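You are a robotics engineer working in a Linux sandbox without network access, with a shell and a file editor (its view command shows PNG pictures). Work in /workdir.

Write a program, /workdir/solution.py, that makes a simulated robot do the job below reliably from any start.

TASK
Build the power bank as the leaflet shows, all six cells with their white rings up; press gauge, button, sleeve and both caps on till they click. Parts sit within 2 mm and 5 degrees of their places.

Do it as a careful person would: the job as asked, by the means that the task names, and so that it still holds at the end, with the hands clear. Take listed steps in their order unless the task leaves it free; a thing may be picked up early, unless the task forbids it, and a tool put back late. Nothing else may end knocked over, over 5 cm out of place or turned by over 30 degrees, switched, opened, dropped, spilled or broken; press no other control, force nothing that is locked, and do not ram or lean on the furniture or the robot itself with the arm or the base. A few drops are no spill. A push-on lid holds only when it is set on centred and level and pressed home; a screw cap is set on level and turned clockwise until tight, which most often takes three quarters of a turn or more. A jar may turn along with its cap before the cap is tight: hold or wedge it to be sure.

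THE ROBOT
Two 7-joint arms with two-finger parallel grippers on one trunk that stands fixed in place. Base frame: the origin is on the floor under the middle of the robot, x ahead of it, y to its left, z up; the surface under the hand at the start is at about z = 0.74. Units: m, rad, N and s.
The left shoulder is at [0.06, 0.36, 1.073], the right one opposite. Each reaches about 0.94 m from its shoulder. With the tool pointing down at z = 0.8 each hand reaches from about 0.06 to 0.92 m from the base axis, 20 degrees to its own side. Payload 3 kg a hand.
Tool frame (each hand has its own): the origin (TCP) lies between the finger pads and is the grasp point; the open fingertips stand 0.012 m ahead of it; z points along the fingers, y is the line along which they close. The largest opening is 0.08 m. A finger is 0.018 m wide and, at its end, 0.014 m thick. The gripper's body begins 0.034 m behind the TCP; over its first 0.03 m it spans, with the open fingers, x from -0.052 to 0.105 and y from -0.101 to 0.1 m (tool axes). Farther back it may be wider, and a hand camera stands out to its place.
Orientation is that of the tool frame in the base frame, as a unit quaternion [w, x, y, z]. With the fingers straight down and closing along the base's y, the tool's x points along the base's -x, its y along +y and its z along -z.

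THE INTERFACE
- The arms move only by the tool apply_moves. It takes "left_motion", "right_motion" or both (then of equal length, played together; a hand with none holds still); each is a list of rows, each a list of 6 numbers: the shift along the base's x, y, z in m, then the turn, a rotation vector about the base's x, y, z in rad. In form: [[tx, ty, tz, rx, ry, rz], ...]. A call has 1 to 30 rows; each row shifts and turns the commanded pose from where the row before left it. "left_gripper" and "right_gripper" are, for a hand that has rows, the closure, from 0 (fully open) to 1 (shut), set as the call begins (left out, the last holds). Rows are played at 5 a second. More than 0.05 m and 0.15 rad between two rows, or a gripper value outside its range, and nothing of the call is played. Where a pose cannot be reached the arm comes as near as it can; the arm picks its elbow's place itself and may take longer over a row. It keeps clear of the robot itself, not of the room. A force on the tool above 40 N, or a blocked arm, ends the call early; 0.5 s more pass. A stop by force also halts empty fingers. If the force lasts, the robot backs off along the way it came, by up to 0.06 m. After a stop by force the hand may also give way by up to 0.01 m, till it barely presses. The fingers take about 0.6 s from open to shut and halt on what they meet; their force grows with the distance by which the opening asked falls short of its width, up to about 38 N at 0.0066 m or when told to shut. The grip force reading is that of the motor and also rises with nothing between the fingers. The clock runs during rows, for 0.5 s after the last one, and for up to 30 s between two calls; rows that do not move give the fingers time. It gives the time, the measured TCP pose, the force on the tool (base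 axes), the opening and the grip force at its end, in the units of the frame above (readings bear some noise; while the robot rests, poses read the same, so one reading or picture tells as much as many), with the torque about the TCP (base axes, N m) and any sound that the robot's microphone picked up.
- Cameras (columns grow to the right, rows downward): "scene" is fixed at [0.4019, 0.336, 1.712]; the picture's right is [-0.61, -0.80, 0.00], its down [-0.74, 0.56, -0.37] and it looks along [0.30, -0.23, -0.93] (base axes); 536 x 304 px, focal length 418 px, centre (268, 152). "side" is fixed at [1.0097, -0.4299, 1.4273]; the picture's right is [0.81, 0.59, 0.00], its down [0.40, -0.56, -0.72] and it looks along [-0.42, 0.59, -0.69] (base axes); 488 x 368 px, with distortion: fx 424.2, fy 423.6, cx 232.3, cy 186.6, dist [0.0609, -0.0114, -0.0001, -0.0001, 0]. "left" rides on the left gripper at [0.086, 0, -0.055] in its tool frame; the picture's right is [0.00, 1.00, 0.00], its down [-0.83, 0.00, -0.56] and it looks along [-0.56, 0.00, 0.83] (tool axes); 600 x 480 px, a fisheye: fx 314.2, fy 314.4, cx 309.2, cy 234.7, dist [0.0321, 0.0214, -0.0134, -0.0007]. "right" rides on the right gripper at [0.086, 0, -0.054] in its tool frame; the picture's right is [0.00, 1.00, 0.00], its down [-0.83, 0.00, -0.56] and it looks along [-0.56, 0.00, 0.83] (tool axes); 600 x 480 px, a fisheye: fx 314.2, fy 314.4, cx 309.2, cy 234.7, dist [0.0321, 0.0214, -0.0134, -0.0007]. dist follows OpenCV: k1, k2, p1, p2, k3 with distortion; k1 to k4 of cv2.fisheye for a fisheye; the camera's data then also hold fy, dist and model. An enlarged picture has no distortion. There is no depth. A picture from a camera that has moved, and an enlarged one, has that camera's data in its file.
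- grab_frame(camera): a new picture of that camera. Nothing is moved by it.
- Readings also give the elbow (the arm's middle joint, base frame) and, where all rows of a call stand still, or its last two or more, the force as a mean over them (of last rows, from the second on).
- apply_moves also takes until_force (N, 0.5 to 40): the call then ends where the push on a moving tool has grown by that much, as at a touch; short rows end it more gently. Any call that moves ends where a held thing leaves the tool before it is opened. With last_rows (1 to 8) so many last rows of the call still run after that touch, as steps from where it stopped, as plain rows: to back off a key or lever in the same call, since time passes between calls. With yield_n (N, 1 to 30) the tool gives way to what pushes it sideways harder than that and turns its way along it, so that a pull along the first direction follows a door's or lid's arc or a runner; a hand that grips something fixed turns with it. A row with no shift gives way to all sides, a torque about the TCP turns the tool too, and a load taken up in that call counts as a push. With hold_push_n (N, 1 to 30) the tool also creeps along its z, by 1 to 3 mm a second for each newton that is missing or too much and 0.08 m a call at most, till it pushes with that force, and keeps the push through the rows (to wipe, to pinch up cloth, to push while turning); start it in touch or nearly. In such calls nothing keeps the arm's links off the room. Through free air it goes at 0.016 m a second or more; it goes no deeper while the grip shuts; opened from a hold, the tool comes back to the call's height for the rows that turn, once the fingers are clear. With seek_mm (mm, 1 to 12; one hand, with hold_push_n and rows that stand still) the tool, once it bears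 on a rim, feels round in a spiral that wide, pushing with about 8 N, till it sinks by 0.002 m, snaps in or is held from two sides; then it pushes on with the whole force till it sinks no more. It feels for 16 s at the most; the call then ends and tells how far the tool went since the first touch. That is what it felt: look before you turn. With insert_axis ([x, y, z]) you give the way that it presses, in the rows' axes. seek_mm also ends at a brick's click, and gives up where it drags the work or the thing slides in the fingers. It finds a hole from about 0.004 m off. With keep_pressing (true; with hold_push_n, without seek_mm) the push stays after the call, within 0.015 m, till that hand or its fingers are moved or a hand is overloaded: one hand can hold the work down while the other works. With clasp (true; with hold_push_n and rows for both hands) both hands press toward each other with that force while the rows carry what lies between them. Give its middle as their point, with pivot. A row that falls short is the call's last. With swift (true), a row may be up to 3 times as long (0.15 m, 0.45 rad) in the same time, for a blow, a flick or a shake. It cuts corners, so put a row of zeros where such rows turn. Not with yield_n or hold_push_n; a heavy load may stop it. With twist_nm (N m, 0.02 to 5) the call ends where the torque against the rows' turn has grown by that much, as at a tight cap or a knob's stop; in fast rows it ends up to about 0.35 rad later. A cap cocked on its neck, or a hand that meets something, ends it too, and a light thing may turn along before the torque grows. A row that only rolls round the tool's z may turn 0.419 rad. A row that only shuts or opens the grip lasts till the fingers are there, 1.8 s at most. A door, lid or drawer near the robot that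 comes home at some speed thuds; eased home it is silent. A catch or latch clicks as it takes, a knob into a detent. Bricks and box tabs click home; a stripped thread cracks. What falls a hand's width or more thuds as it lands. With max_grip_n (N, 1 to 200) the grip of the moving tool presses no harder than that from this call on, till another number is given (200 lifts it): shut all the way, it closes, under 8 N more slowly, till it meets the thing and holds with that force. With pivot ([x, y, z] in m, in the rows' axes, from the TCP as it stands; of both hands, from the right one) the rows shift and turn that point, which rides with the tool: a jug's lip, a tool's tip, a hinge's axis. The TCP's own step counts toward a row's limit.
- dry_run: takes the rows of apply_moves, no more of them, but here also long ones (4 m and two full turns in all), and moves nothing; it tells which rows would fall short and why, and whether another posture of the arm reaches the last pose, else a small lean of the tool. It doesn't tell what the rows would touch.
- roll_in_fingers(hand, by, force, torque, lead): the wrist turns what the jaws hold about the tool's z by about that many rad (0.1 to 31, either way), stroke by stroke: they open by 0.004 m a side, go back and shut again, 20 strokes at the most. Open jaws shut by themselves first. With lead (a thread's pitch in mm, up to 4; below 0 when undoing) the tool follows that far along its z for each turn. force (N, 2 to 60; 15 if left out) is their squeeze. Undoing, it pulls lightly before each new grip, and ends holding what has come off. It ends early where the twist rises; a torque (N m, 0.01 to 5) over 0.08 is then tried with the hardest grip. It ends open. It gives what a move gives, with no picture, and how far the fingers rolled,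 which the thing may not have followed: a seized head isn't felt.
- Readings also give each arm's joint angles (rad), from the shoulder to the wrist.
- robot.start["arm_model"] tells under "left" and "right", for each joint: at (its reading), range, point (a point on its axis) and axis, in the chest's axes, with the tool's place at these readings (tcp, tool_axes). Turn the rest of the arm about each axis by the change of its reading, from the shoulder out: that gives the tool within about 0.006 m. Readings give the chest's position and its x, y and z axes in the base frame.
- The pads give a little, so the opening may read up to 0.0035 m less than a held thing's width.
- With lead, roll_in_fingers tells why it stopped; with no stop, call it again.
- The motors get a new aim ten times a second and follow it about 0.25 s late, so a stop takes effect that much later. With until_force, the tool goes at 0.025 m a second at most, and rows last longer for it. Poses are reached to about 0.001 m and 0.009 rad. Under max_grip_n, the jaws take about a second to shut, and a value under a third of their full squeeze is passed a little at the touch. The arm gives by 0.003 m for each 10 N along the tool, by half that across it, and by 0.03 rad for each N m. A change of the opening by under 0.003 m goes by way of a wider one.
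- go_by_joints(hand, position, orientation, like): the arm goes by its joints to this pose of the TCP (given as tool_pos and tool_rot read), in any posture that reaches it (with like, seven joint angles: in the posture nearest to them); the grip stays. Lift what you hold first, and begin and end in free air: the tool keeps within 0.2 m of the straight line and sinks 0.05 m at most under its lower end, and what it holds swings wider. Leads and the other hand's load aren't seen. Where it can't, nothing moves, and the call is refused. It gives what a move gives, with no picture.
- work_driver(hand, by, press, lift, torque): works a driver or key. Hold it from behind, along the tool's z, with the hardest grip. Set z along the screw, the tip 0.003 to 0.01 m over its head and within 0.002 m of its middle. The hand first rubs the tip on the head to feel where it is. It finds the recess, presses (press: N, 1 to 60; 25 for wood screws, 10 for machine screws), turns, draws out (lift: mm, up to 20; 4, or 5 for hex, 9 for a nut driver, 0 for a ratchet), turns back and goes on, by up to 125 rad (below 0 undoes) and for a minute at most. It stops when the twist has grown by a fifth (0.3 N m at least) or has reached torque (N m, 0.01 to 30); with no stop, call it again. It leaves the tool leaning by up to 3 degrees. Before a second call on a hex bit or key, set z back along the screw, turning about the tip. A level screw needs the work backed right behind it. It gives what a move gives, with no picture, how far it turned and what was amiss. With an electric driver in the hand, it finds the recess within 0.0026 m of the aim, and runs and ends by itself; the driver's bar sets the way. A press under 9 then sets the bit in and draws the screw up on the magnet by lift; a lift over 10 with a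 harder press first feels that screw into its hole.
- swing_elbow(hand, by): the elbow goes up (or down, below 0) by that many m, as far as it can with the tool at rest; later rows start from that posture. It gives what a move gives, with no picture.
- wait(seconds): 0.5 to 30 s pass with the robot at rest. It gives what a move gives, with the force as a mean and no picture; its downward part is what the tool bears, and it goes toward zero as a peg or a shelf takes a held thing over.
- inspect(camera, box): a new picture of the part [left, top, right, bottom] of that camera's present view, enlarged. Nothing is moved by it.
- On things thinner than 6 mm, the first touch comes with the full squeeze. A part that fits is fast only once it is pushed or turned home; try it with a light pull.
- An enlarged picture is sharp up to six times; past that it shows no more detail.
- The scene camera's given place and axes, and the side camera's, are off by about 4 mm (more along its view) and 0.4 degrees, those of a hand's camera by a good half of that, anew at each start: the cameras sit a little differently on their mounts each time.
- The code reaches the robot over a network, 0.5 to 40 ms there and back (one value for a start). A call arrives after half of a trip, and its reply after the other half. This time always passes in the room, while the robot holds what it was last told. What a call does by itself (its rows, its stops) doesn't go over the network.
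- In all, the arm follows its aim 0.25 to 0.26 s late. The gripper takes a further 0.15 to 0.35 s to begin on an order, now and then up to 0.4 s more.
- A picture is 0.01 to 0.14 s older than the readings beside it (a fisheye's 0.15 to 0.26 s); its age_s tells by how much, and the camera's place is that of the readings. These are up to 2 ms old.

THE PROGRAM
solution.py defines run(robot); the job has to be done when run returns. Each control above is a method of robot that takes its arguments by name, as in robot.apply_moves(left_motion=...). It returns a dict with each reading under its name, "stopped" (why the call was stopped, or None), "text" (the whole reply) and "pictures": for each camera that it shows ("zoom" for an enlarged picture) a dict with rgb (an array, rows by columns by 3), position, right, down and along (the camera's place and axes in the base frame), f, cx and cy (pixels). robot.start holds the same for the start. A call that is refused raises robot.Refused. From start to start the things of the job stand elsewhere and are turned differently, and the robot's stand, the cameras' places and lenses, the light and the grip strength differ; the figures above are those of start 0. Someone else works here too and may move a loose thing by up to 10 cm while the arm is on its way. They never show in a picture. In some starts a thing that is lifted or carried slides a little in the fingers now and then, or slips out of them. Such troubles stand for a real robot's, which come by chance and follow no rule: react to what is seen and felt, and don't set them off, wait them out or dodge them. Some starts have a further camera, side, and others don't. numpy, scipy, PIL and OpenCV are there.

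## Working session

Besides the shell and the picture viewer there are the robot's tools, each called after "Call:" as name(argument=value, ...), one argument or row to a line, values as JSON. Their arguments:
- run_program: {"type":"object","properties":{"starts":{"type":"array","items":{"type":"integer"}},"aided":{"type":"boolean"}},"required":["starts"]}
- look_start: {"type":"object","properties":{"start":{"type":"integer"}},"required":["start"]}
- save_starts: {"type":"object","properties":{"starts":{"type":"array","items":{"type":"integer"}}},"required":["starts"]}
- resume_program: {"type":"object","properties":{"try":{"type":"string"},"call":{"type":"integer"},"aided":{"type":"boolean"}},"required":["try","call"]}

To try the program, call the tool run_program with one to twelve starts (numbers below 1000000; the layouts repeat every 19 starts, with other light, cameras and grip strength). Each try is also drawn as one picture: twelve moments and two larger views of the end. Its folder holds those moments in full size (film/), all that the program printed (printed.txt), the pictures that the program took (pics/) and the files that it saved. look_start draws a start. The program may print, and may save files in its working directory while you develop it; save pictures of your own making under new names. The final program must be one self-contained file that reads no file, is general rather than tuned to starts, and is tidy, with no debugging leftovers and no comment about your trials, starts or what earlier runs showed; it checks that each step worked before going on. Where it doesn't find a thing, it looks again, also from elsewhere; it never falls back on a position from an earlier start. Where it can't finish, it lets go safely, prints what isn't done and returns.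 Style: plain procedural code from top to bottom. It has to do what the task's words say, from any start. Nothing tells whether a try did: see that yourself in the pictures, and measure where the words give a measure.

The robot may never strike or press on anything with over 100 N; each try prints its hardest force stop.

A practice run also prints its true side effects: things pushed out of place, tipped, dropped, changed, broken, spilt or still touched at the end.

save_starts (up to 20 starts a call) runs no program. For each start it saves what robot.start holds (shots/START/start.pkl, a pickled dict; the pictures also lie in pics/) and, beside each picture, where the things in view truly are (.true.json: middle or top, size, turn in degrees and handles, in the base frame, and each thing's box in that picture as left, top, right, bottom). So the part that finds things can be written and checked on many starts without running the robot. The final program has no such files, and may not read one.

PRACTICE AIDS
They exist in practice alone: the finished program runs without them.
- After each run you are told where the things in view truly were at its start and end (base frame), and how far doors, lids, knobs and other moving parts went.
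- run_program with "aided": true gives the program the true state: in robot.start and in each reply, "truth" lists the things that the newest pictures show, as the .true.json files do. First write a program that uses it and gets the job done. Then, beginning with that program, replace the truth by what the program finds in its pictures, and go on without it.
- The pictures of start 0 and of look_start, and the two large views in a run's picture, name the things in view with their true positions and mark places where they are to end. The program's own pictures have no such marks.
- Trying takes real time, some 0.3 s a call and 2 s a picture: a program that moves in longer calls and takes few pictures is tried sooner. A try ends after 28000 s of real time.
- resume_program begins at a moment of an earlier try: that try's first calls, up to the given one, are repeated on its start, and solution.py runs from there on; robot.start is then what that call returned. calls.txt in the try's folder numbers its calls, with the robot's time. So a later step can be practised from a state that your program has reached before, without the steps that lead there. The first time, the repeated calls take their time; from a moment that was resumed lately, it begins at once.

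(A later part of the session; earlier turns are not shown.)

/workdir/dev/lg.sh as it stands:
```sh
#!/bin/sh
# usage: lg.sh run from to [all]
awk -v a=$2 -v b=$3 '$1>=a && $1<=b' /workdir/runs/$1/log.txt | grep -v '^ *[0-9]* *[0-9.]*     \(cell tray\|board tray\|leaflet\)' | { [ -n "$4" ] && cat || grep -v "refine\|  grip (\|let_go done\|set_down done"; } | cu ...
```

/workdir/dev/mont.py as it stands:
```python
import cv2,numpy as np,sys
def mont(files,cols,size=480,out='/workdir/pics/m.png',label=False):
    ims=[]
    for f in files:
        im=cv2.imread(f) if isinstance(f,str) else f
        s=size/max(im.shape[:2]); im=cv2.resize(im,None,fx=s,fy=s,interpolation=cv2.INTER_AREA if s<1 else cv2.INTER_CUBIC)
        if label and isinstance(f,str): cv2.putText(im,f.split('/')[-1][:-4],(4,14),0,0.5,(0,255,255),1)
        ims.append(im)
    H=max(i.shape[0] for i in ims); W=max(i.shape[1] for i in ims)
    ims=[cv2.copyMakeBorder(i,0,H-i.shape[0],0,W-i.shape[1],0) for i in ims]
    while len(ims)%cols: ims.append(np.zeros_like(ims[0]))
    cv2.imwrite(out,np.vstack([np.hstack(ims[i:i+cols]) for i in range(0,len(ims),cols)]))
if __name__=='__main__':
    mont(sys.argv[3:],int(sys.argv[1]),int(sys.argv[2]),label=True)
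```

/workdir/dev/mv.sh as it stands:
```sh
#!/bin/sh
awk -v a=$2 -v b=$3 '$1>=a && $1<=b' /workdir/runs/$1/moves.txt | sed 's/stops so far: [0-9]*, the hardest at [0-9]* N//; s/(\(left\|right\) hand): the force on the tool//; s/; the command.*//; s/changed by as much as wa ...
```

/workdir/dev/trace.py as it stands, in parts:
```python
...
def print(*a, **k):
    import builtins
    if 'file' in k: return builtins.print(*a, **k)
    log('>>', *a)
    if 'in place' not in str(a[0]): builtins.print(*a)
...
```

```bash
cd /workdir && sed -n 316,353p src/p5_find.py; sed -n 380,392p src/p5_find.py; grep -n "^def \|^[A-Z_, ]* = " src/p4_fit.py src/p2_shapes.py src/p1_geometry.py | cut -c1-190; grep -n "def refine" -A42 src/p4_fit.py
```

```text
def find_kind(field, views, name, count, things):
    tried, sure = [], []
    slack = LEVEL if name in SQUARELY else LOOSE
    for rest in KINDS[name][3]:
        found = [(likeness, new_thing(name, frame)) for likeness, frame in guesses(field, name, rest, KINDS[name][2])]
        for likeness, thing in [each for each in found if not clashes(each[1], things + sure)][:count + 3]:
            if clashes(thing, sure):
                continue
            seen = views_of(thing, views)
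            edges = refine([thing], seen, (7, 5, 3.5, 3), things + sure, slack, every=2 - (name in SQUARELY))
            doubts = sum(kind == name and norm(place - middle(thing)) < 0.01 for kind, place in STATE["mistakes"])
            thing["score"] = edges * likeness * 0.6 ** doubts
            tried.append(thing)
            sure = best_apart([each for each in tried if each["score"] > SURE], things, count)
            if len(sure) == count:
                return sure
    return best_apart(tried, things, count)


def find_things(views, field, known):
    """All the things that the views show, beside those that are known."""
    things = list(known)
    for name, (count, *_) in KINDS.items():
        count -= sum(thing["name"] == name for thing in known)
        if count <= 0:
            continue
        if name in ("top cap", "gauge", "dust cap"):
            field = build_field(views, things, LEVELS[:9])
        for thing in find_kind(field, views, name, count, things):
            if name not in SQUARELY:
                locate(thing, views_of(thing, views), (5, 3, 2.5), things)
                tell_sides(thing, views_of(thing, views), (4, 3), things)
            if name in SQUARELY or thing["score"] > (0.25 if name in ("button", "cell") else 0.1):
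                things.append(thing)
    return things


                frame = shifted(frame, [-0.01, 0, 0])
            with suppress(Trouble):
                move(hand, [[frame]])
            views += [shoot(hand, grid(row + np.array([-0.125, 0, 0.125]), column + np.array([-0.13, 0, 0.13]), [TABLE_Z]))
                      for row in (0.635, 0.865)]
    with suppress(Trouble):
        move(hand, [[HOME[hand]]])
    if hand not in STATE["white"]:
        STATE["white"][hand] = white_balance(views)
    return views


def survey():
src/p4_fit.py:3:RAY_STEPS = 0.5 - 0.5 * np.cos(np.pi * (np.arange(72) + 0.7) / 72.4)
src/p4_fit.py:4:EDGE_BINS = np.arange(-9, 10)
src/p4_fit.py:5:EDGE_KERNEL = np.exp(-0.5 * ((EDGE_BINS[2:-2, None] - np.arange(-40, 41) / 4) / 1.1) ** 2).astype(np.float32)
src/p4_fit.py:6:EDGE_MIX = np.array([[1 / 3, 1 / 3, 1 / 3], [1.2, -1.2, 0], [0.7, 0.7, -1.4]], np.float32).T
src/p4_fit.py:9:LOOSE = (10 * MM, 10 * MM, 5 * MM, 0.2, 0.2, 0.3)
src/p4_fit.py:10:NEAR = (4 * MM, 4 * MM, 1 * MM, 0.05, 0.05, 0.1)
src/p4_fit.py:11:LEVEL = (10 * MM, 10 * MM, 0.02 * MM, 0.0005, 0.0005, 0.3)
src/p4_fit.py:12:STEADY = (1 * MM, 1 * MM, 0.05 * MM, 0.001, 0.001, 0.02)
src/p4_fit.py:13:ASKEW = (2 * MM, 2 * MM, 3 * MM, 0.1, 0.1, 0.05)
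src/p4_fit.py:14:IN_GRIP = (0.7 * MM, 0.4 * MM, 0.3 * MM, 0.015, 0.025, 0.02)
src/p4_fit.py:15:SLID = (4 * MM, 0.4 * MM, 4 * MM, 0.03, 0.15, 0.03)
src/p4_fit.py:17:HUES = {"table": (166, 40, 0.06), "green": (178, 16, 0.24), "purple": (-70, 24, 0.11), "red": (33, 14, 0.38),
src/p4_fit.py:20:CHROMA = np.array([[1, -1, 0] / np.sqrt(2), [1, 1, -2] / np.sqrt(6)], np.float32).T
src/p4_fit.py:23:def colour_table():
src/p4_fit.py:36:LOOKS = colour_table()
src/p4_fit.py:39:def colour_codes(view, colours):
src/p4_fit.py:48:def camera_of(view):
src/p4_fit.py:52:def pixels_of(view, points):
src/p4_fit.py:57:def framed(view, pixels):
src/p4_fit.py:61:def sample(view, pixels, level=0):
src/p4_fit.py:72:def crossing(low, high, start, spans, reach):
src/p4_fit.py:80:def first_met(thing, eye, points, reach=1.0):
src/p4_fit.py:93:def in_sight(view, points, things):
src/p4_fit.py:113:def finger_marks(view):
src/p4_fit.py:121:def edge_marks_from(thing, eye):
src/p4_fit.py:132:def edge_marks(thing, view, others=(), every=1):
src/p4_fit.py:141:def edge_lines(frame, marks, view):
src/p4_fit.py:150:def edge_sides(thing, marks, view):
src/p4_fit.py:160:def side_match(codes, sides):
src/p4_fit.py:171:def edge_peaks(thing, marks, sides, view, step, centre):
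src/p4_fit.py:193:def best_change(strengths, places, trust, rates, prior, expected, tries):
src/p4_fit.py:212:def refine(group, views, radii, others=(), slack=LOOSE, axes=np.eye(3), every=1, tries=40):
src/p4_fit.py:238:def fit_mount(hand, views):
src/p4_fit.py:250:def calibrate(hand):
src/p2_shapes.py:3:def slab(width, length, radius, bottom, top, colour, at=(0, 0)):
src/p2_shapes.py:8:def disc(diameter, bottom, top, colour, at=(0, 0)):
src/p2_shapes.py:12:CELL_PLACES = grid([-10.5, 10.5], [-21.0, 0.0, 21.0])
src/p2_shapes.py:13:PIN_PLACES = grid([0.0], [-10.5, 10.5])
src/p2_shapes.py:14:POCKET_PLACES = grid([-92.0, -30.0], [-60.0, -2.0, 56.0])
src/p2_shapes.py:15:SWITCH_PLACE, PORT_PLACE = (0, -23), (0, 23)
src/p2_shapes.py:17:SLABS = {
src/p2_shapes.py:48:COLOURS = ["air", "black", "grey", "white", "metal", "table", "green", "purple", "red", "yellow", "blue", "orange",
src/p2_shapes.py:50:SHAPES = {}
src/p2_shapes.py:51:FINGER_EDGES = [[(8.85, 9.37, -5.82), (8.73, 9.34, 8.08)], [(8.85, 1, -5.82), (8.85, 8, -5.82)],
src/p2_shapes.py:56:def outline(piece, spacing):
src/p2_shapes.py:73:def stuff(shape, points):
src/p2_shapes.py:81:def build_layers(pieces):
src/p2_shapes.py:96:def build_rims(shape, pieces, spacing):
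src/p2_shapes.py:119:def build_skin(shape, pieces, spacing):
src/p2_shapes.py:136:def build_posts(pieces, spacing):
src/p2_shapes.py:148:def build_shape(pieces):
src/p2_shapes.py:162:def new_thing(name, frame):
src/p2_shapes.py:168:def without(things, *left_out):
src/p2_shapes.py:172:def middle(thing):
src/p2_shapes.py:176:def corners(thing):
src/p2_shapes.py:180:def cloud(thing):
src/p2_shapes.py:184:def gripper_boxes(gap):
src/p2_shapes.py:193:def box_distance(boxes, points):
src/p1_geometry.py:15:MM = 0.001
src/p1_geometry.py:16:TABLE_Z = 0.74
src/p1_geometry.py:17:HANDS = ("left", "right")
src/p1_geometry.py:18:UP = np.array([0.0, 0.0, 1.0])
src/p1_geometry.py:19:DOWN = np.diag([-1.0, 1.0, -1.0])
src/p1_geometry.py:20:RANDOM = np.random.default_rng(1)
src/p1_geometry.py:22:STATE = {}
src/p1_geometry.py:31:def turn(vector):
src/p1_geometry.py:35:def yawed(angle):
src/p1_geometry.py:40:def rotvec(matrix):
src/p1_geometry.py:44:def pose(position=(0, 0, 0), rotation=np.eye(3)):
src/p1_geometry.py:51:def inverse(frame):
src/p1_geometry.py:55:def into(frame, points):
src/p1_geometry.py:60:def out_of(frame, points):
src/p1_geometry.py:65:def shifted(frame, offset):
src/p1_geometry.py:69:def norm(vectors):
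src/p1_geometry.py:73:def unit(vectors):
src/p1_geometry.py:77:def wrapped(angle):
src/p1_geometry.py:81:def swing(start, end):
src/p1_geometry.py:89:def tilt_of(frame):
src/p1_geometry.py:93:def yaw_of(frame):
src/p1_geometry.py:98:def grid(*axes):
212:def refine(group, views, radii, others=(), slack=LOOSE, axes=np.eye(3), every=1, tries=40):
213-    """Fits a rigid group of things to the pictures and gives the share of its visible edges that they confirm.
214-
215-    Each radius (mm) is one round of search. The slack tells how far the pose may be off, along and about the axes.
216-    """
217-    prior = np.kron(np.eye(2), axes.T) / np.array(slack)[:, None]
218-    moved, score, group[0]["marks"] = np.zeros(6), 0.0, 0.0
219-    for number, radius in enumerate(radii):
220-        if number % 2 == 0:
221-            sights = [(thing, edge_marks(thing, view, group + without(others, *group), every), view)
222-                      for thing in group for view in views]
223-            sights = [(thing, marks, edge_sides(thing, marks, view), view)
224-                      for thing, marks, view in sights if len(marks) * every >= 12]
225-        if not sights:
226-            return 0.0
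227-        centre = middle(group[0])
228-        peaks = [np.vstack(each) for each in zip(*[edge_peaks(*sight, radius * MM / 6, centre) for sight in sights])]
229-        change, score = best_change(*peaks, prior.T @ prior, -moved, tries)
230-        rotation = turn(change[3:])
231-        for thing in group:
232-            thing["pose"] = pose(centre + change[:3] - rotation @ centre, rotation) @ thing["pose"]
233-        group[0]["marks"] = peaks[2].sum()
234-        moved += change
235-    return score
236-
237-
238-def fit_mount(hand, views):
239-    """Where the camera sees the open fingers, sought from several beginnings; and how well they show there."""
240-    views, fits = [dict(view, tool=np.eye(4), gap=0.08) for view in views], []
241-    for start in sorted(grid(*[[0, -3.5 * MM, 3.5 * MM]] * 3), key=norm):
242-        fingers = {"name": "fingers", "pose": pose(start), "shape": {"middle": np.zeros(3)}}
243-        score = refine([fingers], views, (7, 5, 3, 1.5, 0.7, 0.4), slack=[2.5 * MM] * 3 + [0.003] * 3, tries=150)
244-        fits.append((score, fingers["pose"]))
245-        if len(fits) > 2 and max(score for score, _ in fits) > 0.7:
246-            break
247-    return max(fits, key=lambda fit: fit[0])
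248-
249-
250-def calibrate(hand):
251-    """Corrects the camera's mount by where it sees the open fingers; if they show badly, it turns to another background."""
252-    fits = []
253-    for yaw in (0, 0.7, -0.7):
254-        move(hand, [[HOME[hand] @ pose(rotation=yawed(yaw))]], opening=0.08)
```

```bash
cd /workdir && grep -h "not between\|has slid" runs/0{2,3}*/log.txt -l | while read f; do grep -E ">> .*(not between|has slid)" $f | sed "s|^|${f:5:12} |" | cut -c1-120; done; grep -h "stopped in row" runs/031*/moves.txt | grep -v "lower\|bear" | cut -c1-60,120-330 | head
```

```text
020_start1/l  310  542.9 >> Trouble with the cell: the cell has slid in the fingers.
020_start1/l  384  675.8 >> Trouble with the cell: the cell is not between the fingers.
020_start1/l 1103 2069.0 >> Trouble with the sleeve: the sleeve is not between the fingers.
020_start11/   98  176.7 >> Trouble with the green: the green is not between the fingers.
020_start18/  537  851.1 >> Trouble with the top cap: the top cap has slid in the fingers.
020_start3/l  306  544.3 >> Trouble with the cell: the cell has slid in the fingers.
024_start38/   89  143.5 >> Trouble with the green: the green is not between the fingers.
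024_start38/  146  243.0 >> Trouble with the green: the green is not between the fingers.
024_start39/  425  633.9 >> Trouble with the cell: the cell has slid in the fingers.
024_start39/  456  678.0 >> Trouble with the cell: the cell has slid in the fingers.
024_start39/  527  798.4 >> Trouble with the cell: the cell has slid in the fingers.
024_start39/  595  910.1 >> Trouble with the cell: the cell has slid in the fingers.
024_start39/  660 1018.8 >> Trouble with the cell: the cell has slid in the fingers.
024_start39/  727 1139.7 >> Trouble with the cell: the cell has slid in the fingers.
024_start39/  793 1249.8 >> Trouble with the cell: the cell is not between the fingers.
024_start40/  263  395.4 >> Trouble with the cell: the cell has slid in the fingers.
024_start40/  318  479.1 >> Trouble with the cell: the cell has slid in the fingers.
024_start40/  346  522.6 >> Trouble with the cell: the cell has slid in the fingers.
024_start40/  416  637.0 >> Trouble with the cell: the cell has slid in the fingers.
024_start40/  516  803.2 >> Trouble with the cell: the cell has slid in the fingers.
024_start40/  826 1268.9 >> Trouble with the gauge: the gauge has slid in the fingers.
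024_start41/  304  435.7 >> Trouble with the cell: the cell has slid in the fingers.
024_start41/  387  563.9 >> Trouble with the cell: the cell has slid in the fingers.
024_start41/  533  794.3 >> Trouble with the cell: the cell has slid in the fingers.
024_start41/  615  925.1 >> Trouble with the cell: the cell has slid in the fingers.
024_start41/  689 1047.3 >> Trouble with the cell: the cell has slid in the fingers.
024_start41/  776 1180.9 >> Trouble with the cell: the cell has slid in the fingers.
024_start41/  858 1311.6 >> Trouble with the cell: the cell has slid in the fingers.
024_start41/  931 1431.7 >> Trouble with the cell: the cell has slid in the fingers.
024_start43/  326  508.6 >> Trouble with the cell: the cell has slid in the fingers.
024_start43/  383  594.3 >> Trouble with the cell: the cell has slid in the fingers.
024_start43/  408  634.6 >> Trouble with the cell: the cell has slid in the fingers.
024_start43/  473  744.6 >> Trouble with the cell: the cell has slid in the fingers.
024_start43/  538  861.4 >> Trouble with the cell: the cell has slid in the fingers.
024_start43/  660 1053.5 >> Trouble with the cell: the cell has slid in the fingers.
024_start43/  714 1133.3 >> Trouble with the cell: the cell has slid in the fingers.
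024_start44/   93  133.7 >> Trouble with the green: the green is not between the fingers.
024_start44/  211  337.3 >> Trouble with the green: the green is not between the fingers.
024_start44/  268  440.6 >> Trouble with the green: the green is not between the fingers.
024_start45/  232  331.6 >> Trouble with the cell: the cell has slid in the fingers.
024_start45/  487  679.2 >> Trouble with the yellow: the yellow is not between the fingers.
024_start46/  165  245.4 >> Trouble with the grey: the grey has slid in the fingers.
024_start46/  296  438.7 >> Trouble with the cell: the cell has slid in the fingers.
024_start47/  215  302.4 >> Trouble with the cell: the cell has slid in the fingers.
024_start47/  301  422.8 >> Trouble with the cell: the cell has slid in the fingers.
024_start47/  971 1484.6 >> Trouble with the button: the button has slid in the fingers.
024_start48/  250  363.2 >> Trouble with the cell: the cell has slid in the fingers.
024_start48/  338  489.9 >> Trouble with the cell: the cell has slid in the fingers.
024_start48/  421  626.6 >> Trouble with the cell: the cell has slid in the fingers.
024_start48/  449  670.8 >> Trouble with the cell: the cell has slid in the fingers.
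024_start49/  374  554.7 >> Trouble with the cell: the cell has slid in the fingers.
024_start49/  463  683.8 >> Trouble with the cell: the cell has slid in the fingers.
024_start49/  559  820.4 >> Trouble with the cell: the cell has slid in the fingers.
024_start49/  736 1078.1 >> Trouble with the gauge: the gauge has slid in the fingers.
027_start41/  121  181.9 >> Trouble with the grey: the grey has slid in the fingers.
028_start50/  406  605.2 >> Trouble with the yellow: the yellow has slid in the fingers.
028_start51/  115  183.5 >> Trouble with the green: the green has slid in the fingers.
028_start51/  518  768.0 >> Trouble with the yellow: the yellow has slid in the fingers.
028_start52/  269  387.1 >> Trouble with the cell: the cell is not between the fingers.
028_start52/  467  691.5 >> Trouble with the yellow: the yellow has slid in the fingers.
028_start53/  471  668.5 >> Trouble with the yellow: the yellow has slid in the fingers.
028_start56/  366  496.7 >> Trouble with the yellow: the yellow has slid in the fingers.
028_start56/  781 1114.1 >> Trouble with the dust cap: the dust cap has slid in the fingers.
028_start62/  226  334.3 >> Trouble with the grey: the grey is not between the fingers.
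028_start62/  883 1302.9 >> Trouble with the yellow: the yellow has slid in the fingers.
028_start63/  487  706.0 >> Trouble with the yellow: the yellow has slid in the fingers.
029_start53/   91  176.9 >> Trouble with the foot: the foot is not between the fingers.
029_start53/  229  386.0 >> Trouble with the top cap: the top cap is not between the fingers.
030_start41/  165  233.1 >> Trouble with the foot: the foot is not between the fingers.
031_start76/  260  378.7 >> Trouble with the cell: the cell has slid in the fingers.
031_start78/   62  101.2 >> Trouble with the foot: the foot is not between the fingers.
031_start78/  182  277.3 >> Trouble with the grey: the grey is not between the fingers.
031_start80/   69  104.2 >> Trouble with the foot: the foot is not between the fingers.
031_start80/  678  960.4 >> Trouble with the gauge: the gauge is not between the fingers.
  62  101.2 l move<travel<set_down 18 (632.00 -95.60 856.90)eard: thud | stopped in row 18 (left hand): the held thing left the tool; the commanded pose is now the measured one
 182  277.3 l move<travel<go_over<aim 30 (635.80 -100.10 8376 stopped in row 26 (left hand): the held thing left the tool; the commanded pose is now the measured one
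  69  104.2 l move<travel<set_down 14 (734.60 -34.30 792.20)topped in row 13 (left hand): the held thing left the tool; the commanded pose is now the measured one
 678  960.4 l move<travel<set_down 30 (738.20 -2.80 778.00) opped in row 13 (left hand): the held thing left the tool; the commanded pose is now the measured one
```

```bash
cd /workdir && W=150 dev/lg.sh 031_start76 48 56 all | tail -12;  W=150 dev/lg.sh 031_start77 630 646 all | tail -12; W=150 dev/lg.sh 031_start80 785 806 all | tail -16
```

```text
  51   82.2   refine foot [51] NEAR s=0.71 n=390 (766.05 155.55 739.91) yaw 75.36 tilt 0.11
  51   82.2   refine foot [51] LEVEL s=0.70 n=390 (766.03 155.57 740.00) yaw 75.35 tilt 0.00
  51   82.2 EXAMINE foot (766.03 155.57 740.00) yaw 75.35 tilt 0.00 err [ 0.  -0.4 -0. ] yaw 0.3 T0 flat  0.2s
  51   82.2 PLAN foot : foot left stage cost 1.0 from (766.03 155.57 740.00) yaw 75.35 tilt 0.00 to (671.25 -89.25 745.00) yaw 60.00 tilt 0.00 w 48 m 
  55   85.8   refine foot [51, 55] NEAR s=0.33 n=746 (766.04 155.56 739.90) yaw 75.35 tilt 0.08
  55   85.8   refine foot [51, 55] LEVEL s=0.33 n=746 (766.01 155.57 740.00) yaw 75.36 tilt 0.00
  55   85.8   refine foot [55] STEADY s=0.04 n=356 (765.91 155.94 740.00) yaw 75.02 tilt 0.00
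  55   85.8   TROUBLE in take the foot has moved
  55   85.8 TAKE foot (765.91 155.94 740.00) yaw 75.02 tilt 0.00 err [ 24.9 -16.1  -0. ] yaw -2.0 T0 flat  0.3s
  55   85.8 >> Trouble with the foot: the foot has moved.
 635  913.6 PLAN sleeve : sleeve right seat cost 0.1 from (624.62 -48.70 744.98) yaw 120.00 tilt 0.00 to (730.88 -2.08 749.13) yaw -179.23 tilt 0.16 w
 640  917.5   refine sleeve [640] NEAR s=0.80 n=330 (626.98 -47.22 743.77) yaw 120.12 tilt 2.00
 640  917.5   refine sleeve [640] LEVEL s=0.71 n=316 (624.42 -48.61 744.98) yaw 120.04 tilt 0.03
 640  917.5 EXAMINE sleeve (624.42 -48.61 744.98) yaw 120.04 tilt 0.03 err [-0.6  0.4 -0. ] yaw 0.0 T0 flat  0.2s
 640  917.5 PLAN sleeve : sleeve right seat cost 0.1 from (624.42 -48.61 744.98) yaw 120.04 tilt 0.03 to (730.88 -2.08 749.13) yaw -179.23 tilt 0.16 w
 644  919.9   refine sleeve [640, 644] NEAR s=0.38 n=648 (626.79 -46.88 743.79) yaw 120.14 tilt 2.04
 644  919.9   refine sleeve [640, 644] LEVEL s=0.35 n=632 (624.42 -48.60 744.98) yaw 120.04 tilt 0.02
 644  919.9   refine sleeve [644] STEADY s=0.02 n=316 (624.57 -48.16 744.98) yaw 120.28 tilt 0.02
 644  919.9   TROUBLE in take the sleeve has moved
 644  919.9 TAKE sleeve (624.57 -48.16 744.98) yaw 120.28 tilt 0.02 err [-30.4   4.9  -0. ] yaw -0.7 T0 flat  0.3s
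 644  919.9 >> Trouble with the sleeve: the sleeve has moved.
 646  925.3 clear_hands done 
 788 1133.6     refine button [788]  s=0.50 n=111 (624.99 -52.48 765.47) yaw 60.04 tilt 0.24
 788 1133.6     refine button [788] SLID s=0.46 n=166 (624.51 -53.95 768.94) yaw 60.31 tilt 46.51
 788 1133.6   grip (1.32 0.02 16.48) yaw -0.00 tilt 14.85
 793 1141.7   let_go done 
 793 1141.7 set_down done 
 793 1141.7 PLAN button : button left seat cost 0.1 from (624.26 -53.83 745.01) yaw 60.00 tilt 0.00 to (800.65 342.73 824.19) yaw -15.12 tilt 0.12 w 1
 800 1152.7   refine button [800] NEAR s=0.77 n=339 (623.30 -54.33 744.32) yaw 66.49 tilt 1.63
 800 1152.7   refine button [800] LEVEL s=0.73 n=313 (623.49 -54.32 744.81) yaw 60.33 tilt 0.00
 800 1152.7 EXAMINE button (623.49 -54.32 744.81) yaw 60.33 tilt 0.00 err [-0.5 -0.3  0.1] yaw 38.3 T0 flat  0.2s
 800 1152.7 PLAN button : button left seat cost -0.1 from (623.49 -54.32 744.81) yaw 60.33 tilt 0.00 to (800.65 342.73 824.19) yaw -15.12 tilt 0.12 w 
 805 1156.2   refine button [800, 805] NEAR s=0.34 n=612 (623.66 -54.34 744.32) yaw 60.29 tilt 0.77
 805 1156.2   refine button [800, 805] LEVEL s=0.32 n=622 (623.48 -54.31 744.81) yaw 60.29 tilt 0.00
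 805 1156.2   refine button [805] STEADY s=0.00 n=308 (623.45 -54.32 744.81) yaw 60.29 tilt 0.00
 805 1156.2   TROUBLE in take the button has moved
 805 1156.2 TAKE button (623.45 -54.32 744.81) yaw 60.29 tilt 0.00 err [-92.5  -9.3   0.1] yaw 62.3 T0 flat  0.3s
 805 1156.2 >> Trouble with the button: the button has moved.
```

```bash
cd /workdir && python3 - <<'EOF'
import glob,re,numpy as np
for f in sorted(glob.glob('runs/0[23]*/moves.txt')):
    L=open(f).read().split('\n')
    for i,l in enumerate(L):
        if 'left the tool' in l:
            j=max(k for k in range(i) if re.search(r' (l|r) take 5',L[k]))
            p=lambda l: np.array([float(x) for x in re.search(r'\((\S+) (\S+) (\S+)\)',l).groups()]); t=lambda l: float(l.split()[1])
            print(f[5:16], l.split()[0], l.split()[3][:34], 'rows',l.split()[4], re.search(r'row (\d+)',l)[1], 'dt %.1f'%(t(l)-t(L[j])), 'moved', (p(l)-p(L[j])).round(), 'w',re.search(r'gap (\S+)',L[j])[1], 'thud' if 'thud' in l else '')
EOF
W=150 dev/lg.sh 031_start80 118 212 | grep -v "^ *[0-9]* *[0-9.]*      *[a-z ]*(" | head -24; W=135 dev/mv.sh 031_start80 131 160
```

```text
020_start1/ 384 move<travel<set_down rows 30 15 dt 5.9 moved [-200. -104.   32.] w 17.0/26 
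020_start1/ 1103 move<travel<go_over<aim rows 13 10 dt 4.0 moved [-26. -70. 102.] w 52.0/26 thud
020_start11 98 move<travel<go_over<aim rows 27 18 dt 5.7 moved [-109. -120.   72.] w 63.7/32 
024_start38 89 move<travel<go_over<aim rows 11 11 dt 12.7 moved [-105. -362.  118.] w 63.6/22 thud
024_start38 146 move<travel<go_over<aim rows 15 11 dt 5.4 moved [48. 81. 33.] w 63.6/22 
024_start39 793 move<travel<go_over<aim rows 16 10 dt 5.3 moved [  63. -106.   91.] w 17.2/33 
024_start44 93 move<travel<go_over<aim rows 25 7 dt 4.7 moved [ -26. -106.   14.] w 42.3/41 
024_start44 211 move<travel<go_over<aim rows 26 18 dt 7.0 moved [ -70. -270.   29.] w 63.2/41 
024_start44 268 move<take rows 5 5 dt 2.0 moved [ 0. -1. 12.] w 63.2/40 
024_start45 487 move<travel<go_over<aim rows 21 19 dt 7.1 moved [  48. -148.  139.] w 63.0/26 
028_start52 269 move<travel<go_over<aim rows 30 25 dt 8.2 moved [ -47. -415.   84.] w 17.3/29 
028_start62 226 move<travel<go_over<aim rows 17 7 dt 4.5 moved [-43. -58.  80.] w 64.1/40 
029_start53 91 move<travel<set_down rows 21 20 dt 7.6 moved [60.  5. 18.] w 50.9/37 
029_start53 229 move<travel<go_over<aim rows 27 27 dt 8.8 moved [-20. 362. 168.] w 51.4/38 
030_start41 165 move<travel<set_down rows 19 19 dt 7.1 moved [-0. -8. 20.] w 67.8/25 
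031_start78 62 move<travel<set_down rows 18 18 dt 7.5 moved [-149. -244.   99.] w 46.6/40 thud
031_start78 182 move<travel<go_over<aim rows 30 26 dt 8.4 moved [-149. -432.   73.] w 43.4/40 
031_start80 69 move<travel<set_down rows 14 13 dt 5.9 moved [ -71. -200.   32.] w 46.4/36 
031_start80 678 move<travel<set_down rows 30 13 dt 5.6 moved [-44. -18.  16.] w 25.0/36 
 121  193.1 EXAMINE foot (764.29 25.61 745.61) yaw 60.31 tilt 13.78 err [ 3.   0.8 -6.5] yaw -0.7 T11   0.2s
 121  193.1 PLAN foot : foot left stage cost 2.4 from (764.29 25.61 745.61) yaw 60.31 tilt 13.78 to (747.75 -27.75 744.99) yaw -120.00 tilt 0.00 w 48 
 133  206.0 TAKE foot (761.69 27.23 764.91) yaw 61.19 tilt 15.75 err [ 0.2  1.5 -0.3] yaw -1.8 T10   0.7s
 139  218.0   TROUBLE in set_down something is in the way of the foot
 139  218.0 >> Trouble with the foot: something is in the way of the foot.
 145  225.1       TROUBLE in set_down something is in the way of the foot
 145  225.1     TROUBLE in free_hand something is in the way of the foot
 145  225.1   free_hand done 
 145  225.1   >> While clearing the hands: something is in the way of the foot.
 151  232.8       TROUBLE in set_down something is in the way of the foot
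 151  232.8     TROUBLE in free_hand something is in the way of the foot
 151  232.8   free_hand done 
 151  232.8   >> While clearing the hands: something is in the way of the foot.
 162  250.7   free_hand done 
 164  256.2 clear_hands done 
 209  302.4 SURVEY 39s 20
 209  302.4 ==== STEP 0 foot real 713
 209  302.4 PLAN foot : foot left stage cost 5.6 from (726.98 63.62 745.01) yaw 175.42 tilt 0.00 to (780.75 348.75 745.01) yaw -105.00 tilt 0.00 w 69 
 131  204.5 l take 5 (778.40 20.10 767.20) yaw -30.12 tilt 13.14 F [-0.7 -0.8  0.4] gap 49.7/36 q0.3 
 132  206.0 l move<take 5 (779.10 20.70 779.30) yaw -30.12 tilt 13.14 F [ 0.8 -0.9 -0.6] gap 49.7/36 q0.3 
 134  207.4 l move<travel<set_down 3 (779.00 21.60 783.60) yaw -30.12 tilt 13.14 F [ 0.9  0.  -0.6] gap 49.7/36 q0.3 
 135  214.0 l move<travel<set_down 30 (730.60 -16.30 775.30) yaw 149.15 tilt 3.05 F [ 0.6  0.7 -0.7] gap 49.7/36 q0.6 
 136  214.9 l move<travel<set_down 2 (730.60 -16.30 775.10) yaw 148.68 tilt 2.96 F [ 0.4 -0.2  0.1] gap 49.7/36 q0.7 
 138  216.2 l move<set_down 3 (730.00 -16.60 777.40) yaw 148.31 tilt 1.38 F [-0.6 -0.2  0.3] gap 49.7/36 q0.6 
 139  218.0 l lower<set_down 6 (730.60 -17.90 761.90) yaw 148.31 tilt 1.38 F [-0.5  0.7  0.3] gap 49.7/36 q0.6 stopped in row 6  F
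 140  219.7 l move<free_hand<clear_hands 6 (729.50 -18.10 778.40) yaw 148.31 tilt 1.38 F [ 0.6  0.5 -0.6] gap 49.7/36 q0.6 
 142  222.2 l move<travel<set_down<free_hand 7 (734.70 26.60 776.50) yaw 163.45 tilt 1.30 F [ 0.1 -0.4 -0.4] gap 49.7/36 q0.6 
 144  223.6 l move<set_down<free_hand<clear_hands 3 (733.70 27.20 778.50) yaw 163.43 tilt 1.88 F [ 1.2  0.5 -0.3] gap 49.7/35 q0.6 
 145  225.1 l lower<set_down<free_hand<clear_hands 6 (733.90 26.90 766.70) yaw 163.56 tilt 2.00 F [-0.4  0.9 -0.8] gap 49.8/35 q0.6 sto
 146  226.8 l move<free_hand<clear_hands 6 (734.20 27.30 782.40) yaw 163.56 tilt 2.00 F [-1.3  0.1 -0.8] gap 49.8/36 q0.6 
 148  229.8 l move<travel<set_down<free_hand 9 (695.70 -54.90 777.60) yaw 148.57 tilt 1.86 F [ 0.4 -0.8  0.7] gap 49.8/35 q0.6 
 150  231.1 l move<set_down<free_hand<clear_hands 3 (695.10 -56.90 778.30) yaw 150.45 tilt 1.49 F [0.6 0.1 0.5] gap 49.6/35 q0.7 
 151  232.8 l lower<set_down<free_hand<clear_hands 6 (695.00 -56.40 763.40) yaw 150.45 tilt 1.49 F [ 0.6 -0.5  0.1] gap 49.6/35 q0.7 st
 152  234.3 l move<free_hand<clear_hands 5 (694.90 -56.00 778.50) yaw 150.45 tilt 1.49 F [-0.6  0.5 -0.9] gap 49.6/35 q0.7 
 154  236.1 l move<travel<set_down<free_hand 3 (696.30 -56.40 800.60) yaw 150.45 tilt 1.49 F [ 0.  -1.1 -0.8] gap 49.6/35 q0.6 
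 155  240.6 l move<travel<set_down<free_hand 20 (726.70 42.70 782.50) yaw -89.84 tilt 1.38 F [-0.2  0.1 -1.1] gap 49.6/35 q0.3 
 156  241.9 l move<travel<set_down<free_hand 4 (726.30 42.10 776.20) yaw -89.35 tilt 1.38 F [ 0.3  0.5 -0.9] gap 49.6/35 q0.3 
 158  243.7 l move<set_down<free_hand<clear_hands 5 (728.90 44.40 786.60) yaw -90.74 tilt 14.90 F [-0.2 -0.2 -0.5] gap 49.6/34 q0.3 
 159  245.4 l lower<set_down<free_hand<clear_hands 6 (730.60 43.60 772.10) yaw -90.74 tilt 14.90 F [-0.4  0.1 -0.3] gap 49.6/36 q0.3 
 160  247.4 l lower<set_down<free_hand<clear_hands 11 (729.60 44.80 767.00) yaw -90.74 tilt 14.90 F [0.1 0.3 0.4] gap 49.6/35 q0.3 stop
```

```bash
cd /workdir && cat dev/mz.sh; for a in "76 990 1028" "77 803 921" "79 706 726" "80 1025 1090" "81 744 753"; do set -- $a; echo "== $1"; dev/mz.sh 031_start$1 $2 $3 | cut -c1-2600; done
```

```text
#!/bin/sh
# compact: call, function, z, force, heard
awk -v a=$2 -v b=$3 '$1>=a && $1<=b' /workdir/runs/$1/moves.txt | python3 -c "
import sys,re
last=None; out=[]
for l in sys.stdin:
    m=re.match(r'\s*(\d+)\s+\S+ (\w) (\S*) ?\d+ \((\S+) (\S+) (\S+)\) yaw (\S+) tilt (\S+) F \[(.*?)\] gap (\S+) q\S+(.*)',l)
    if not m: continue
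    f=m[3].replace('move<','').replace('<<genexpr>','').replace('<insert','')
    F=[float(x) for x in m[9].split()]
    t='%.1f/%.0f'%(float(m[6]),F[2])+('*' if 'stopped' in m[11] else '')+''.join(' !'+w for w in ('snap','pop') if w in m[11])
    if f!=last: out.append('\n%s %s (%.1f %.1f) g%s:'%(m[1],f[:30],float(m[4]),float(m[5]),m[10])); last=f
    out.append(t)
print(' '.join(out))"
== 76

990 lower<feel_in (655.8 -76.9) g2.9/35: 854.1/1* 
991 bear_down<feel_in (654.7 -76.5) g2.9/35: 853.1/1 852.9/2 852.7/3 851.2/0 851.1/-0 851.2/-0 849.8/-1 
998 let_go (654.5 -77.1) g16.1/0: 849.8/0 866.2/-0 
1000 travel<press_home (654.4 -77.6) g16.1/0: 870.0/-0 867.9/1 
1002 press_home (654.7 -77.0) g0.0/27: 867.9/0 856.0/8 
1004 bear_down<press_home (654.8 -76.6) g0.0/27: 856.0/9 856.0/9 856.0/10 855.9/12 855.9/13 855.9/13 855.9/14 855.9/14 855.9/16 855.9/16 855.9/18 
1015 press_home (654.7 -77.1) g0.0/27: 875.0/0 !pop 
1017 travel<go_over<sits_right (701.6 -101.4) g40.0/0: 929.3/-1 
1019 travel<grip_sleeve<close_joint (674.3 -88.4) g65.8/0: 871.1/-0 
1020 grip_sleeve<close_joints (675.6 -88.8) g65.8/0: 816.7/-0 817.0/-0 !snap 817.3/1 872.0/0 
1024 travel<press_home<close_joints (656.2 -77.3) g66.4/0: 868.9/0 
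1025 press_home<close_joints (655.1 -76.8) g0.2/27: 868.6/0 
1026 lower<press_home<close_joints (656.0 -77.2) g0.2/27: 856.6/1* !snap 
1027 press_home<close_joints (655.8 -77.3) g0.2/27: 875.6/0 
1028 travel<go_home<clear_hands (398.3 450.0) g0.2/27: 1020.3/-0
== 77

803 travel<aim (732.4 22.6) g11.1/35: 861.3/-1 
804 aim (731.3 23.3) g11.1/35: 861.1/-1 
806 feel_in (731.5 24.5) g11.1/35: 857.2/0 
807 lower<feel_in (731.5 23.4) g11.1/35: 853.2/1* 
808 bear_down<feel_in (731.1 23.7) g11.1/35: 853.0/2 853.1/3 850.8/-0 
811 let_go (730.4 23.9) g24.2/0: 850.9/0 866.5/0 
813 travel<press_home (730.1 24.7) g24.2/0: 870.6/-0 868.4/-0 
815 press_home (730.6 22.5) g0.2/26: 868.4/-0 855.8/8 !pop 
817 bear_down<press_home (730.9 21.3) g0.2/27: 855.7/9 855.6/9 855.6/10 855.6/12 855.8/12 855.8/11 855.8/16 855.8/15 855.8/12 855.7/16 
827 press_home (731.0 21.4) g0.2/27: 876.2/0 
829 travel<go_over<sits_right (733.0 -32.6) g40.1/0: 930.3/-0 
831 travel<grip_sleeve<close_joint (730.9 -2.2) g66.2/0: 870.5/-0 
832 grip_sleeve<close_joints (731.2 0.3) g66.2/0: 816.8/0 817.0/0 !snap 817.0/-0 871.3/-0 
836 travel<press_home<close_joints (731.5 20.7) g66.4/0: 867.7/1 
837 press_home<close_joints (731.5 20.8) g0.0/27: 867.4/1 
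838 lower<press_home<close_joints (731.7 21.6) g0.0/27: 856.4/1* 
839 bear_down<press_home<close_joi (731.7 21.5) g0.0/27: 856.3/2 856.2/5 856.2/3 856.2/5 856.2/6 856.2/7 856.2/8 856.1/8 856.1/8 856.1/10 856.1/10 856.0/11 !pop 856.0/10 855.9/13 855.9/15 855.8/17 855.8/16 855.9/14 855.8/18 
858 press_home<close_joints (730.8 21.9) g0.0/27: 875.1/-0 
859 travel<grip_sleeve<close_joint (730.5 -2.6) g65.7/0: 870.1/0 
860 grip_sleeve<close_joints (732.0 -2.2) g65.7/0: 816.4/0 816.5/-1 !snap 816.5/0 871.0/-0 
864 travel<press_home<level_top_ca (733.1 -1.9) g66.1/0: 856.7/0 
865 press_home<level_top_cap<close (733.3 -1.6) g0.0/23: 856.8/0 844.8/7 !pop 865.4/0 
868 travel<press_home<close_joints (732.4 -1.8) g0.0/23: 870.4/0 868.5/-1 
870 press_home<close_joints (732.5 22.0) g0.0/23: 868.5/0 856.2/7 
872 bear_down<press_home<close_joi (732.5 21.9) g0.0/24: 856.2/8 856.2/9 856.1/11 856.1/13 856.1/13 856.1/13 856.1/15 856.1/14 856.1/15 856.0/16 856.0/17 856.0/18 856.0/19 856.0/20 856.0/19 856.0/21 
888 press_home<close_joints (731.4 21.0) g0.0/23: 878.0/-0 
889 travel<grip_sleeve<close_joint (731.4 -2.2) g66.0/0: 872.6/-0 
890 grip_sleeve<close_joints (731.4 -1.5) g66.0/0: 815.7/0 816.1/0 !snap 815.9/0 871.1/-0 
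894 travel<press_home<close_joints (731.5 23.9) g66.4/0: 868.7/-1 
895 press_home<close_joints (731.4 23.9) g0.0/26: 868.6/0 
896 lower<press_home<close_joints (732.0 21.9) g0.0/26: 856.2/2* 
897 bear_down<press_home<close_joi (732.0 21.9) g0.0/26: 856.2/2 856.1/3 856.1/3 856.1/4 856.1/7 856.0/7 856.0/7 856.0/8 856.0/9 855.9/10 855.8/11 !pop 855.8/12 855.8/13 855.8/12 855.8/14 855.8/16 855.8/16 855.8/15 855.7/17 855.7/17 856.0/18 856.0/21 856.0/23 
920 press_home<close_joints (731.3 20.1) g0.0/26: 874.8/1 !snap 
921 travel<grip_sleeve<close_joint (731.0 -2.8) g66.3/0: 870.9/-0
== 79

707 feel_in (713.7 -33.3) g11.0/32: 858.5/-0 
708 lower<feel_in (714.1 -32.9) g11.0/32: 853.9/1* 
709 bear_down<feel_in (714.6 -34.3) g11.0/32: 853.2/1 853.1/0 852.5/1 851.3/-0 851.3/0 850.2/-0 
715 let_go (714.4 -34.1) g24.0/0: 850.2/1 865.5/-0 
717 travel<press_home (714.6 -34.0) g24.0/0: 870.1/1 869.0/1 
719 press_home (714.6 -34.3) g0.1/25: 869.0/-0 856.3/8 !pop 
721 bear_down<press_home (715.5 -33.6) g0.1/24: 856.3/10 856.2/9 856.1/10 855.9/10 !snap 
725 press_home (715.2 -34.5) g0.1/24: 876.7/0
== 80

1025 lower<feel_in (754.6 355.3) g11.2/36: 852.9/0* 
1026 bear_down<feel_in (754.7 355.2) g11.2/36: 852.6/-0 852.4/2 852.3/2 850.3/1 850.3/0 849.7/2 
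1032 let_go (754.5 354.5) g24.2/0: 848.5/0 864.7/-0 
1034 travel<press_home (754.7 354.9) g24.2/0: 869.9/-1 867.7/0 
1036 press_home (754.7 354.8) g0.3/28: 867.7/-1 856.1/8 
1038 bear_down<press_home (754.6 354.7) g0.3/27: 856.2/8 856.2/8 856.1/11 856.1/11 856.1/11 856.1/13 856.1/14 856.1/15 856.1/16 
1047 press_home (752.9 354.7) g0.3/27: 876.2/-0 
1049 travel<go_over<sits_right (808.4 334.1) g40.0/0: 928.2/0 925.6/0 
1052 travel<press_home<close_joints (755.9 357.3) g40.0/0: 867.0/0 867.4/0 
1054 press_home<close_joints (755.8 353.3) g0.1/28: 867.3/-0 
1055 lower<press_home<close_joints (756.4 354.2) g0.1/28: 856.5/0* 
1056 bear_down<press_home<close_joi (755.8 354.6) g0.1/28: 856.3/2 856.3/5 856.2/4 856.0/5 856.0/5 856.0/5 856.0/8 856.0/8 855.9/9 855.9/11 855.9/11 855.9/12 855.9/15 !pop 855.9/15 855.9/15 855.9/15 855.9/15 855.9/18 
1074 press_home<close_joints (755.0 354.8) g0.1/28: 872.4/0 876.2/-1 
1076 travel<grip_sleeve<close_joint (778.3 347.7) g65.6/0: 870.0/0 
1077 grip_sleeve<close_joints (778.5 347.2) g65.6/0: 817.3/1 817.6/-0 !snap 817.7/-1 871.6/0 
1081 travel<press_home<level_top_ca (778.3 348.4) g66.3/0: 857.2/-0 
1082 press_home<level_top_cap<close (778.2 348.4) g0.0/27: 857.2/0 844.9/8 !pop 864.5/1 
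1085 travel<press_home<close_joints (778.5 346.9) g0.0/26: 869.9/-0 869.2/0 
1087 press_home<close_joints (754.7 354.4) g0.0/26: 869.2/-1 855.7/8 !snap 876.0/0 
1090 travel<grip_sleeve<close_joint (778.6 347.6) g66.2/0: 872.2/-0
== 81

746 travel<aim (607.0 139.8) g10.9/24: 867.3/1 857.9/-0 
748 aim (606.7 139.3) g10.9/24: 857.9/1 
750 feel_in (606.3 139.7) g10.9/24: 851.8/0 
751 lower<feel_in (606.7 139.6) g10.9/24: 845.4/2 
752 let_go (606.7 139.6) g24.2/0: 845.4/-0 !snap 861.9/0
```

```bash
cd /workdir && W=190 dev/lg.sh 031_start76 668 700 | head -16; W=130 dev/mv.sh 031_start76 686 693;  W=190 dev/lg.sh 031_start76 735 800 | grep -v "^ *[0-9]* *[0-9.]*      *[a-z ]*(" | head -20
```

```text
 670  959.5 PLAN gauge : gauge right seat cost 0.6 from (597.20 120.57 740.00) yaw -120.00 tilt 0.00 to (673.26 -89.51 821.03) yaw -120.45 tilt 0.20 w 26 m 0.006 tool (597.20 120.57 757.80) 
 675  965.0   choose gauge (596.87 119.92 739.78) yaw -120.28 tilt 0.52
 675  965.0 EXAMINE gauge (596.87 119.92 739.78) yaw -120.28 tilt 0.52 err [-0.1 -0.  -0.2] yaw -0.3 T0 flat  0.3s
 675  965.0 PLAN gauge : gauge right seat cost 0.6 from (596.87 119.92 739.78) yaw -120.28 tilt 0.52 to (673.26 -89.51 821.03) yaw -120.45 tilt 0.20 w 26 m 0.006 tool (596.97 120.05 757.58) 
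 684  975.8 TAKE gauge (597.06 119.59 752.55) yaw -120.13 tilt 0.33 err [ 0.1 -0.4 -0.5] yaw -0.1 T0 flat  0.4s
 692  987.9   AIM gauge (672.05 -86.84 824.32) yaw -121.59 tilt 37.23 err [ 0.7 -0.4 -5.7] yaw -0.6 T0 flat  1.2s
 692  987.9     REFUSED apply_moves row 2 steps farther than a row can; nothing moved
 692  987.9   feel_in done 
 692  987.9 INSERT gauge (672.05 -86.84 824.32) yaw -121.59 tilt 37.23 err [ 0.7 -0.4 -5.7] yaw -0.6 T0 flat  1.3s
 692  987.9 >> Trouble with the gauge: row 2 steps farther than a row can; nothing moved.
 686  982.1 r move<travel<go_over<aim 23 (717.00 -114.10 949.50) yaw -30.60 tilt 0.26 F [0.5 0.  0.2] gap 24.5/35 q0.6 
 689  985.0 r move<travel<aim<<genexpr> 8 (672.70 -89.90 861.60) yaw -31.10 tilt 0.23 F [ 0.7 -0.5  0.6] gap 24.5/35 q0.7 
 690  986.7 r move<travel<aim<<genexpr> 6 (675.10 -88.20 845.90) yaw -30.96 tilt 0.23 F [-0.2  0.  -0.2] gap 24.5/35 q0.7 
 691  987.9 r move<aim<<genexpr><insert 3 (675.00 -88.20 846.00) yaw -30.96 tilt 0.23 F [ 0.6  0.  -0.3] gap 24.5/35 q0.7 
 693  989.8 r move<free_hand<clear_hands 5 (675.70 -88.60 861.30) yaw -30.96 tilt 0.23 F [0.3 0.4 0.2] gap 24.5/35 q0.7 
 738 1053.1   SITS_RIGHT gauge (673.58 -89.26 821.11) yaw -120.86 tilt 0.09 err [ 0.6 -0.3  0.1] yaw 0.1 T0 flat True 1.3s
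 738 1053.1 INSERT gauge (673.58 -89.26 821.11) yaw -120.86 tilt 0.09 err [ 0.6 -0.3  0.1] yaw 0.1 T0 flat  3.0s
 738 1053.1 >> The gauge is in place.
 738 1053.1 ==== STEP 13 button real 2136
 738 1053.1 PLAN button : button right seat cost -0.1 from (685.69 -183.77 742.87) yaw 29.65 tilt 5.11 to (693.44 -100.81 824.21) yaw 149.86 tilt 0.09 w 10 m 0.006 tool (686.93 -183.22 758.0
 742 1058.7   choose button (686.82 -182.19 731.24) yaw 59.87 tilt 1.04
 742 1058.7 EXAMINE button (686.79 -182.20 731.00) yaw 62.32 tilt 1.22 err [-0.1  1.8 -8.7] yaw 18.3 T0   1.5s
 742 1058.7 NO PLAN button 0.7s
 742 1058.7 >> Trouble with the button: there is no way to take the button.
 744 1066.0 clear_hands done 
 788 1110.5 SURVEY 29s 20
 788 1110.5 ==== STEP 13 button real 2262
 788 1110.5 PLAN button : button right seat cost 0.2 from (685.12 -184.05 742.74) yaw -16.07 tilt 7.66 to (693.27 -100.12 824.21) yaw 149.51 tilt 0.09 w 10 m 0.006 tool (686.98 -183.24 757.8
 795 1149.2   choose button (685.79 -183.52 741.35) yaw -16.92 tilt 4.28
 795 1149.2 EXAMINE button (685.83 -183.46 741.47) yaw -28.08 tilt 4.31 err [-0.8  0.8  1.8] yaw -72.1 T0   2.7s
 795 1149.2 PLAN button : button right seat cost -0.0 from (685.83 -183.46 741.47) yaw -28.08 tilt 4.31 to (693.27 -100.12 824.21) yaw 149.51 tilt 0.09 w 10 m 0.006 tool (686.80 -182.86 756.
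```

```bash
cd /workdir && W=150 dev/lg.sh 031_start76 685 692 all | head -24; W=150 dev/lg.sh 031_start76 740 742 all; ls runs/031_start76/v | awk -F_ '($1>=686 && $1<=693) || ($1>=740 && $1<=743) || ($1>=792 && $1<=800)'; python3 dev/mont.py 4 330 $(ls runs/031_start76/v/* | awk -F/ '{n=substr($NF,1,4)+0} (n>=687 && n<=692) || (n>=740 && n<=743) || (n>=792 && n<=795)')
```

```text
 687  982.1       refine gauge [687]  s=0.24 n=275 (716.62 -113.92 932.85) yaw -120.44 tilt 0.45
 687  982.1       refine gauge [687] SLID s=0.29 n=275 (715.30 -112.98 933.73) yaw -119.12 tilt 1.66
 687  982.1     grip (0.42 0.00 16.30) yaw 89.88 tilt 0.11
 688  982.1     refine foot+green+grey+cell+cell+cell [688] LEVEL s=0.52 n=848 (673.55 -89.11 745.25) yaw 59.45 tilt 0.23
 692  987.9       refine gauge [692]  s=0.25 n=275 (674.24 -88.05 829.58) yaw -121.02 tilt 0.37
 692  987.9       refine gauge [692] SLID s=0.90 n=284 (672.05 -86.84 824.32) yaw -121.59 tilt 37.23
 692  987.9     grip (2.99 -0.08 21.54) yaw 90.46 tilt 37.33
 692  987.9     refine blue [692] STEADY s=0.32 n=275 (673.55 -88.93 819.37) yaw 59.37 tilt 0.16
 692  987.9   AIM gauge (672.05 -86.84 824.32) yaw -121.59 tilt 37.23 err [ 0.7 -0.4 -5.7] yaw -0.6 T0 flat  1.2s
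 692  987.9     REFUSED apply_moves row 2 steps farther than a row can; nothing moved
 692  987.9   feel_in done 
 692  987.9 INSERT gauge (672.05 -86.84 824.32) yaw -121.59 tilt 37.23 err [ 0.7 -0.4 -5.7] yaw -0.6 T0 flat  1.3s
 692  987.9 >> Trouble with the gauge: row 2 steps farther than a row can; nothing moved.
 742 1058.7   refine button [742] NEAR s=0.66 n=341 (685.60 -184.04 742.14) yaw 24.37 tilt 6.96
 742 1058.7   refine button [742] LEVEL s=0.60 n=341 (686.42 -183.00 739.80) yaw 12.33 tilt 0.00
 742 1058.7   choose button (686.82 -182.19 731.24) yaw 59.87 tilt 1.04
 742 1058.7   refine button [742] LOOSE s=0.68 n=341 (686.79 -182.20 731.00) yaw 62.32 tilt 1.22
 742 1058.7 EXAMINE button (686.79 -182.20 731.00) yaw 62.32 tilt 1.22 err [-0.1  1.8 -8.7] yaw 18.3 T0   1.5s
 742 1058.7 NO PLAN button 0.7s
 742 1058.7 >> Trouble with the button: there is no way to take the button.
0687_aim_gauge.jpg
0688_aim_gauge.jpg
0692_aim_gauge.jpg
0742_examine_button.jpg
0793_examine_button.jpg
0795_examine_button.jpg
0799_take_button.jpg
```

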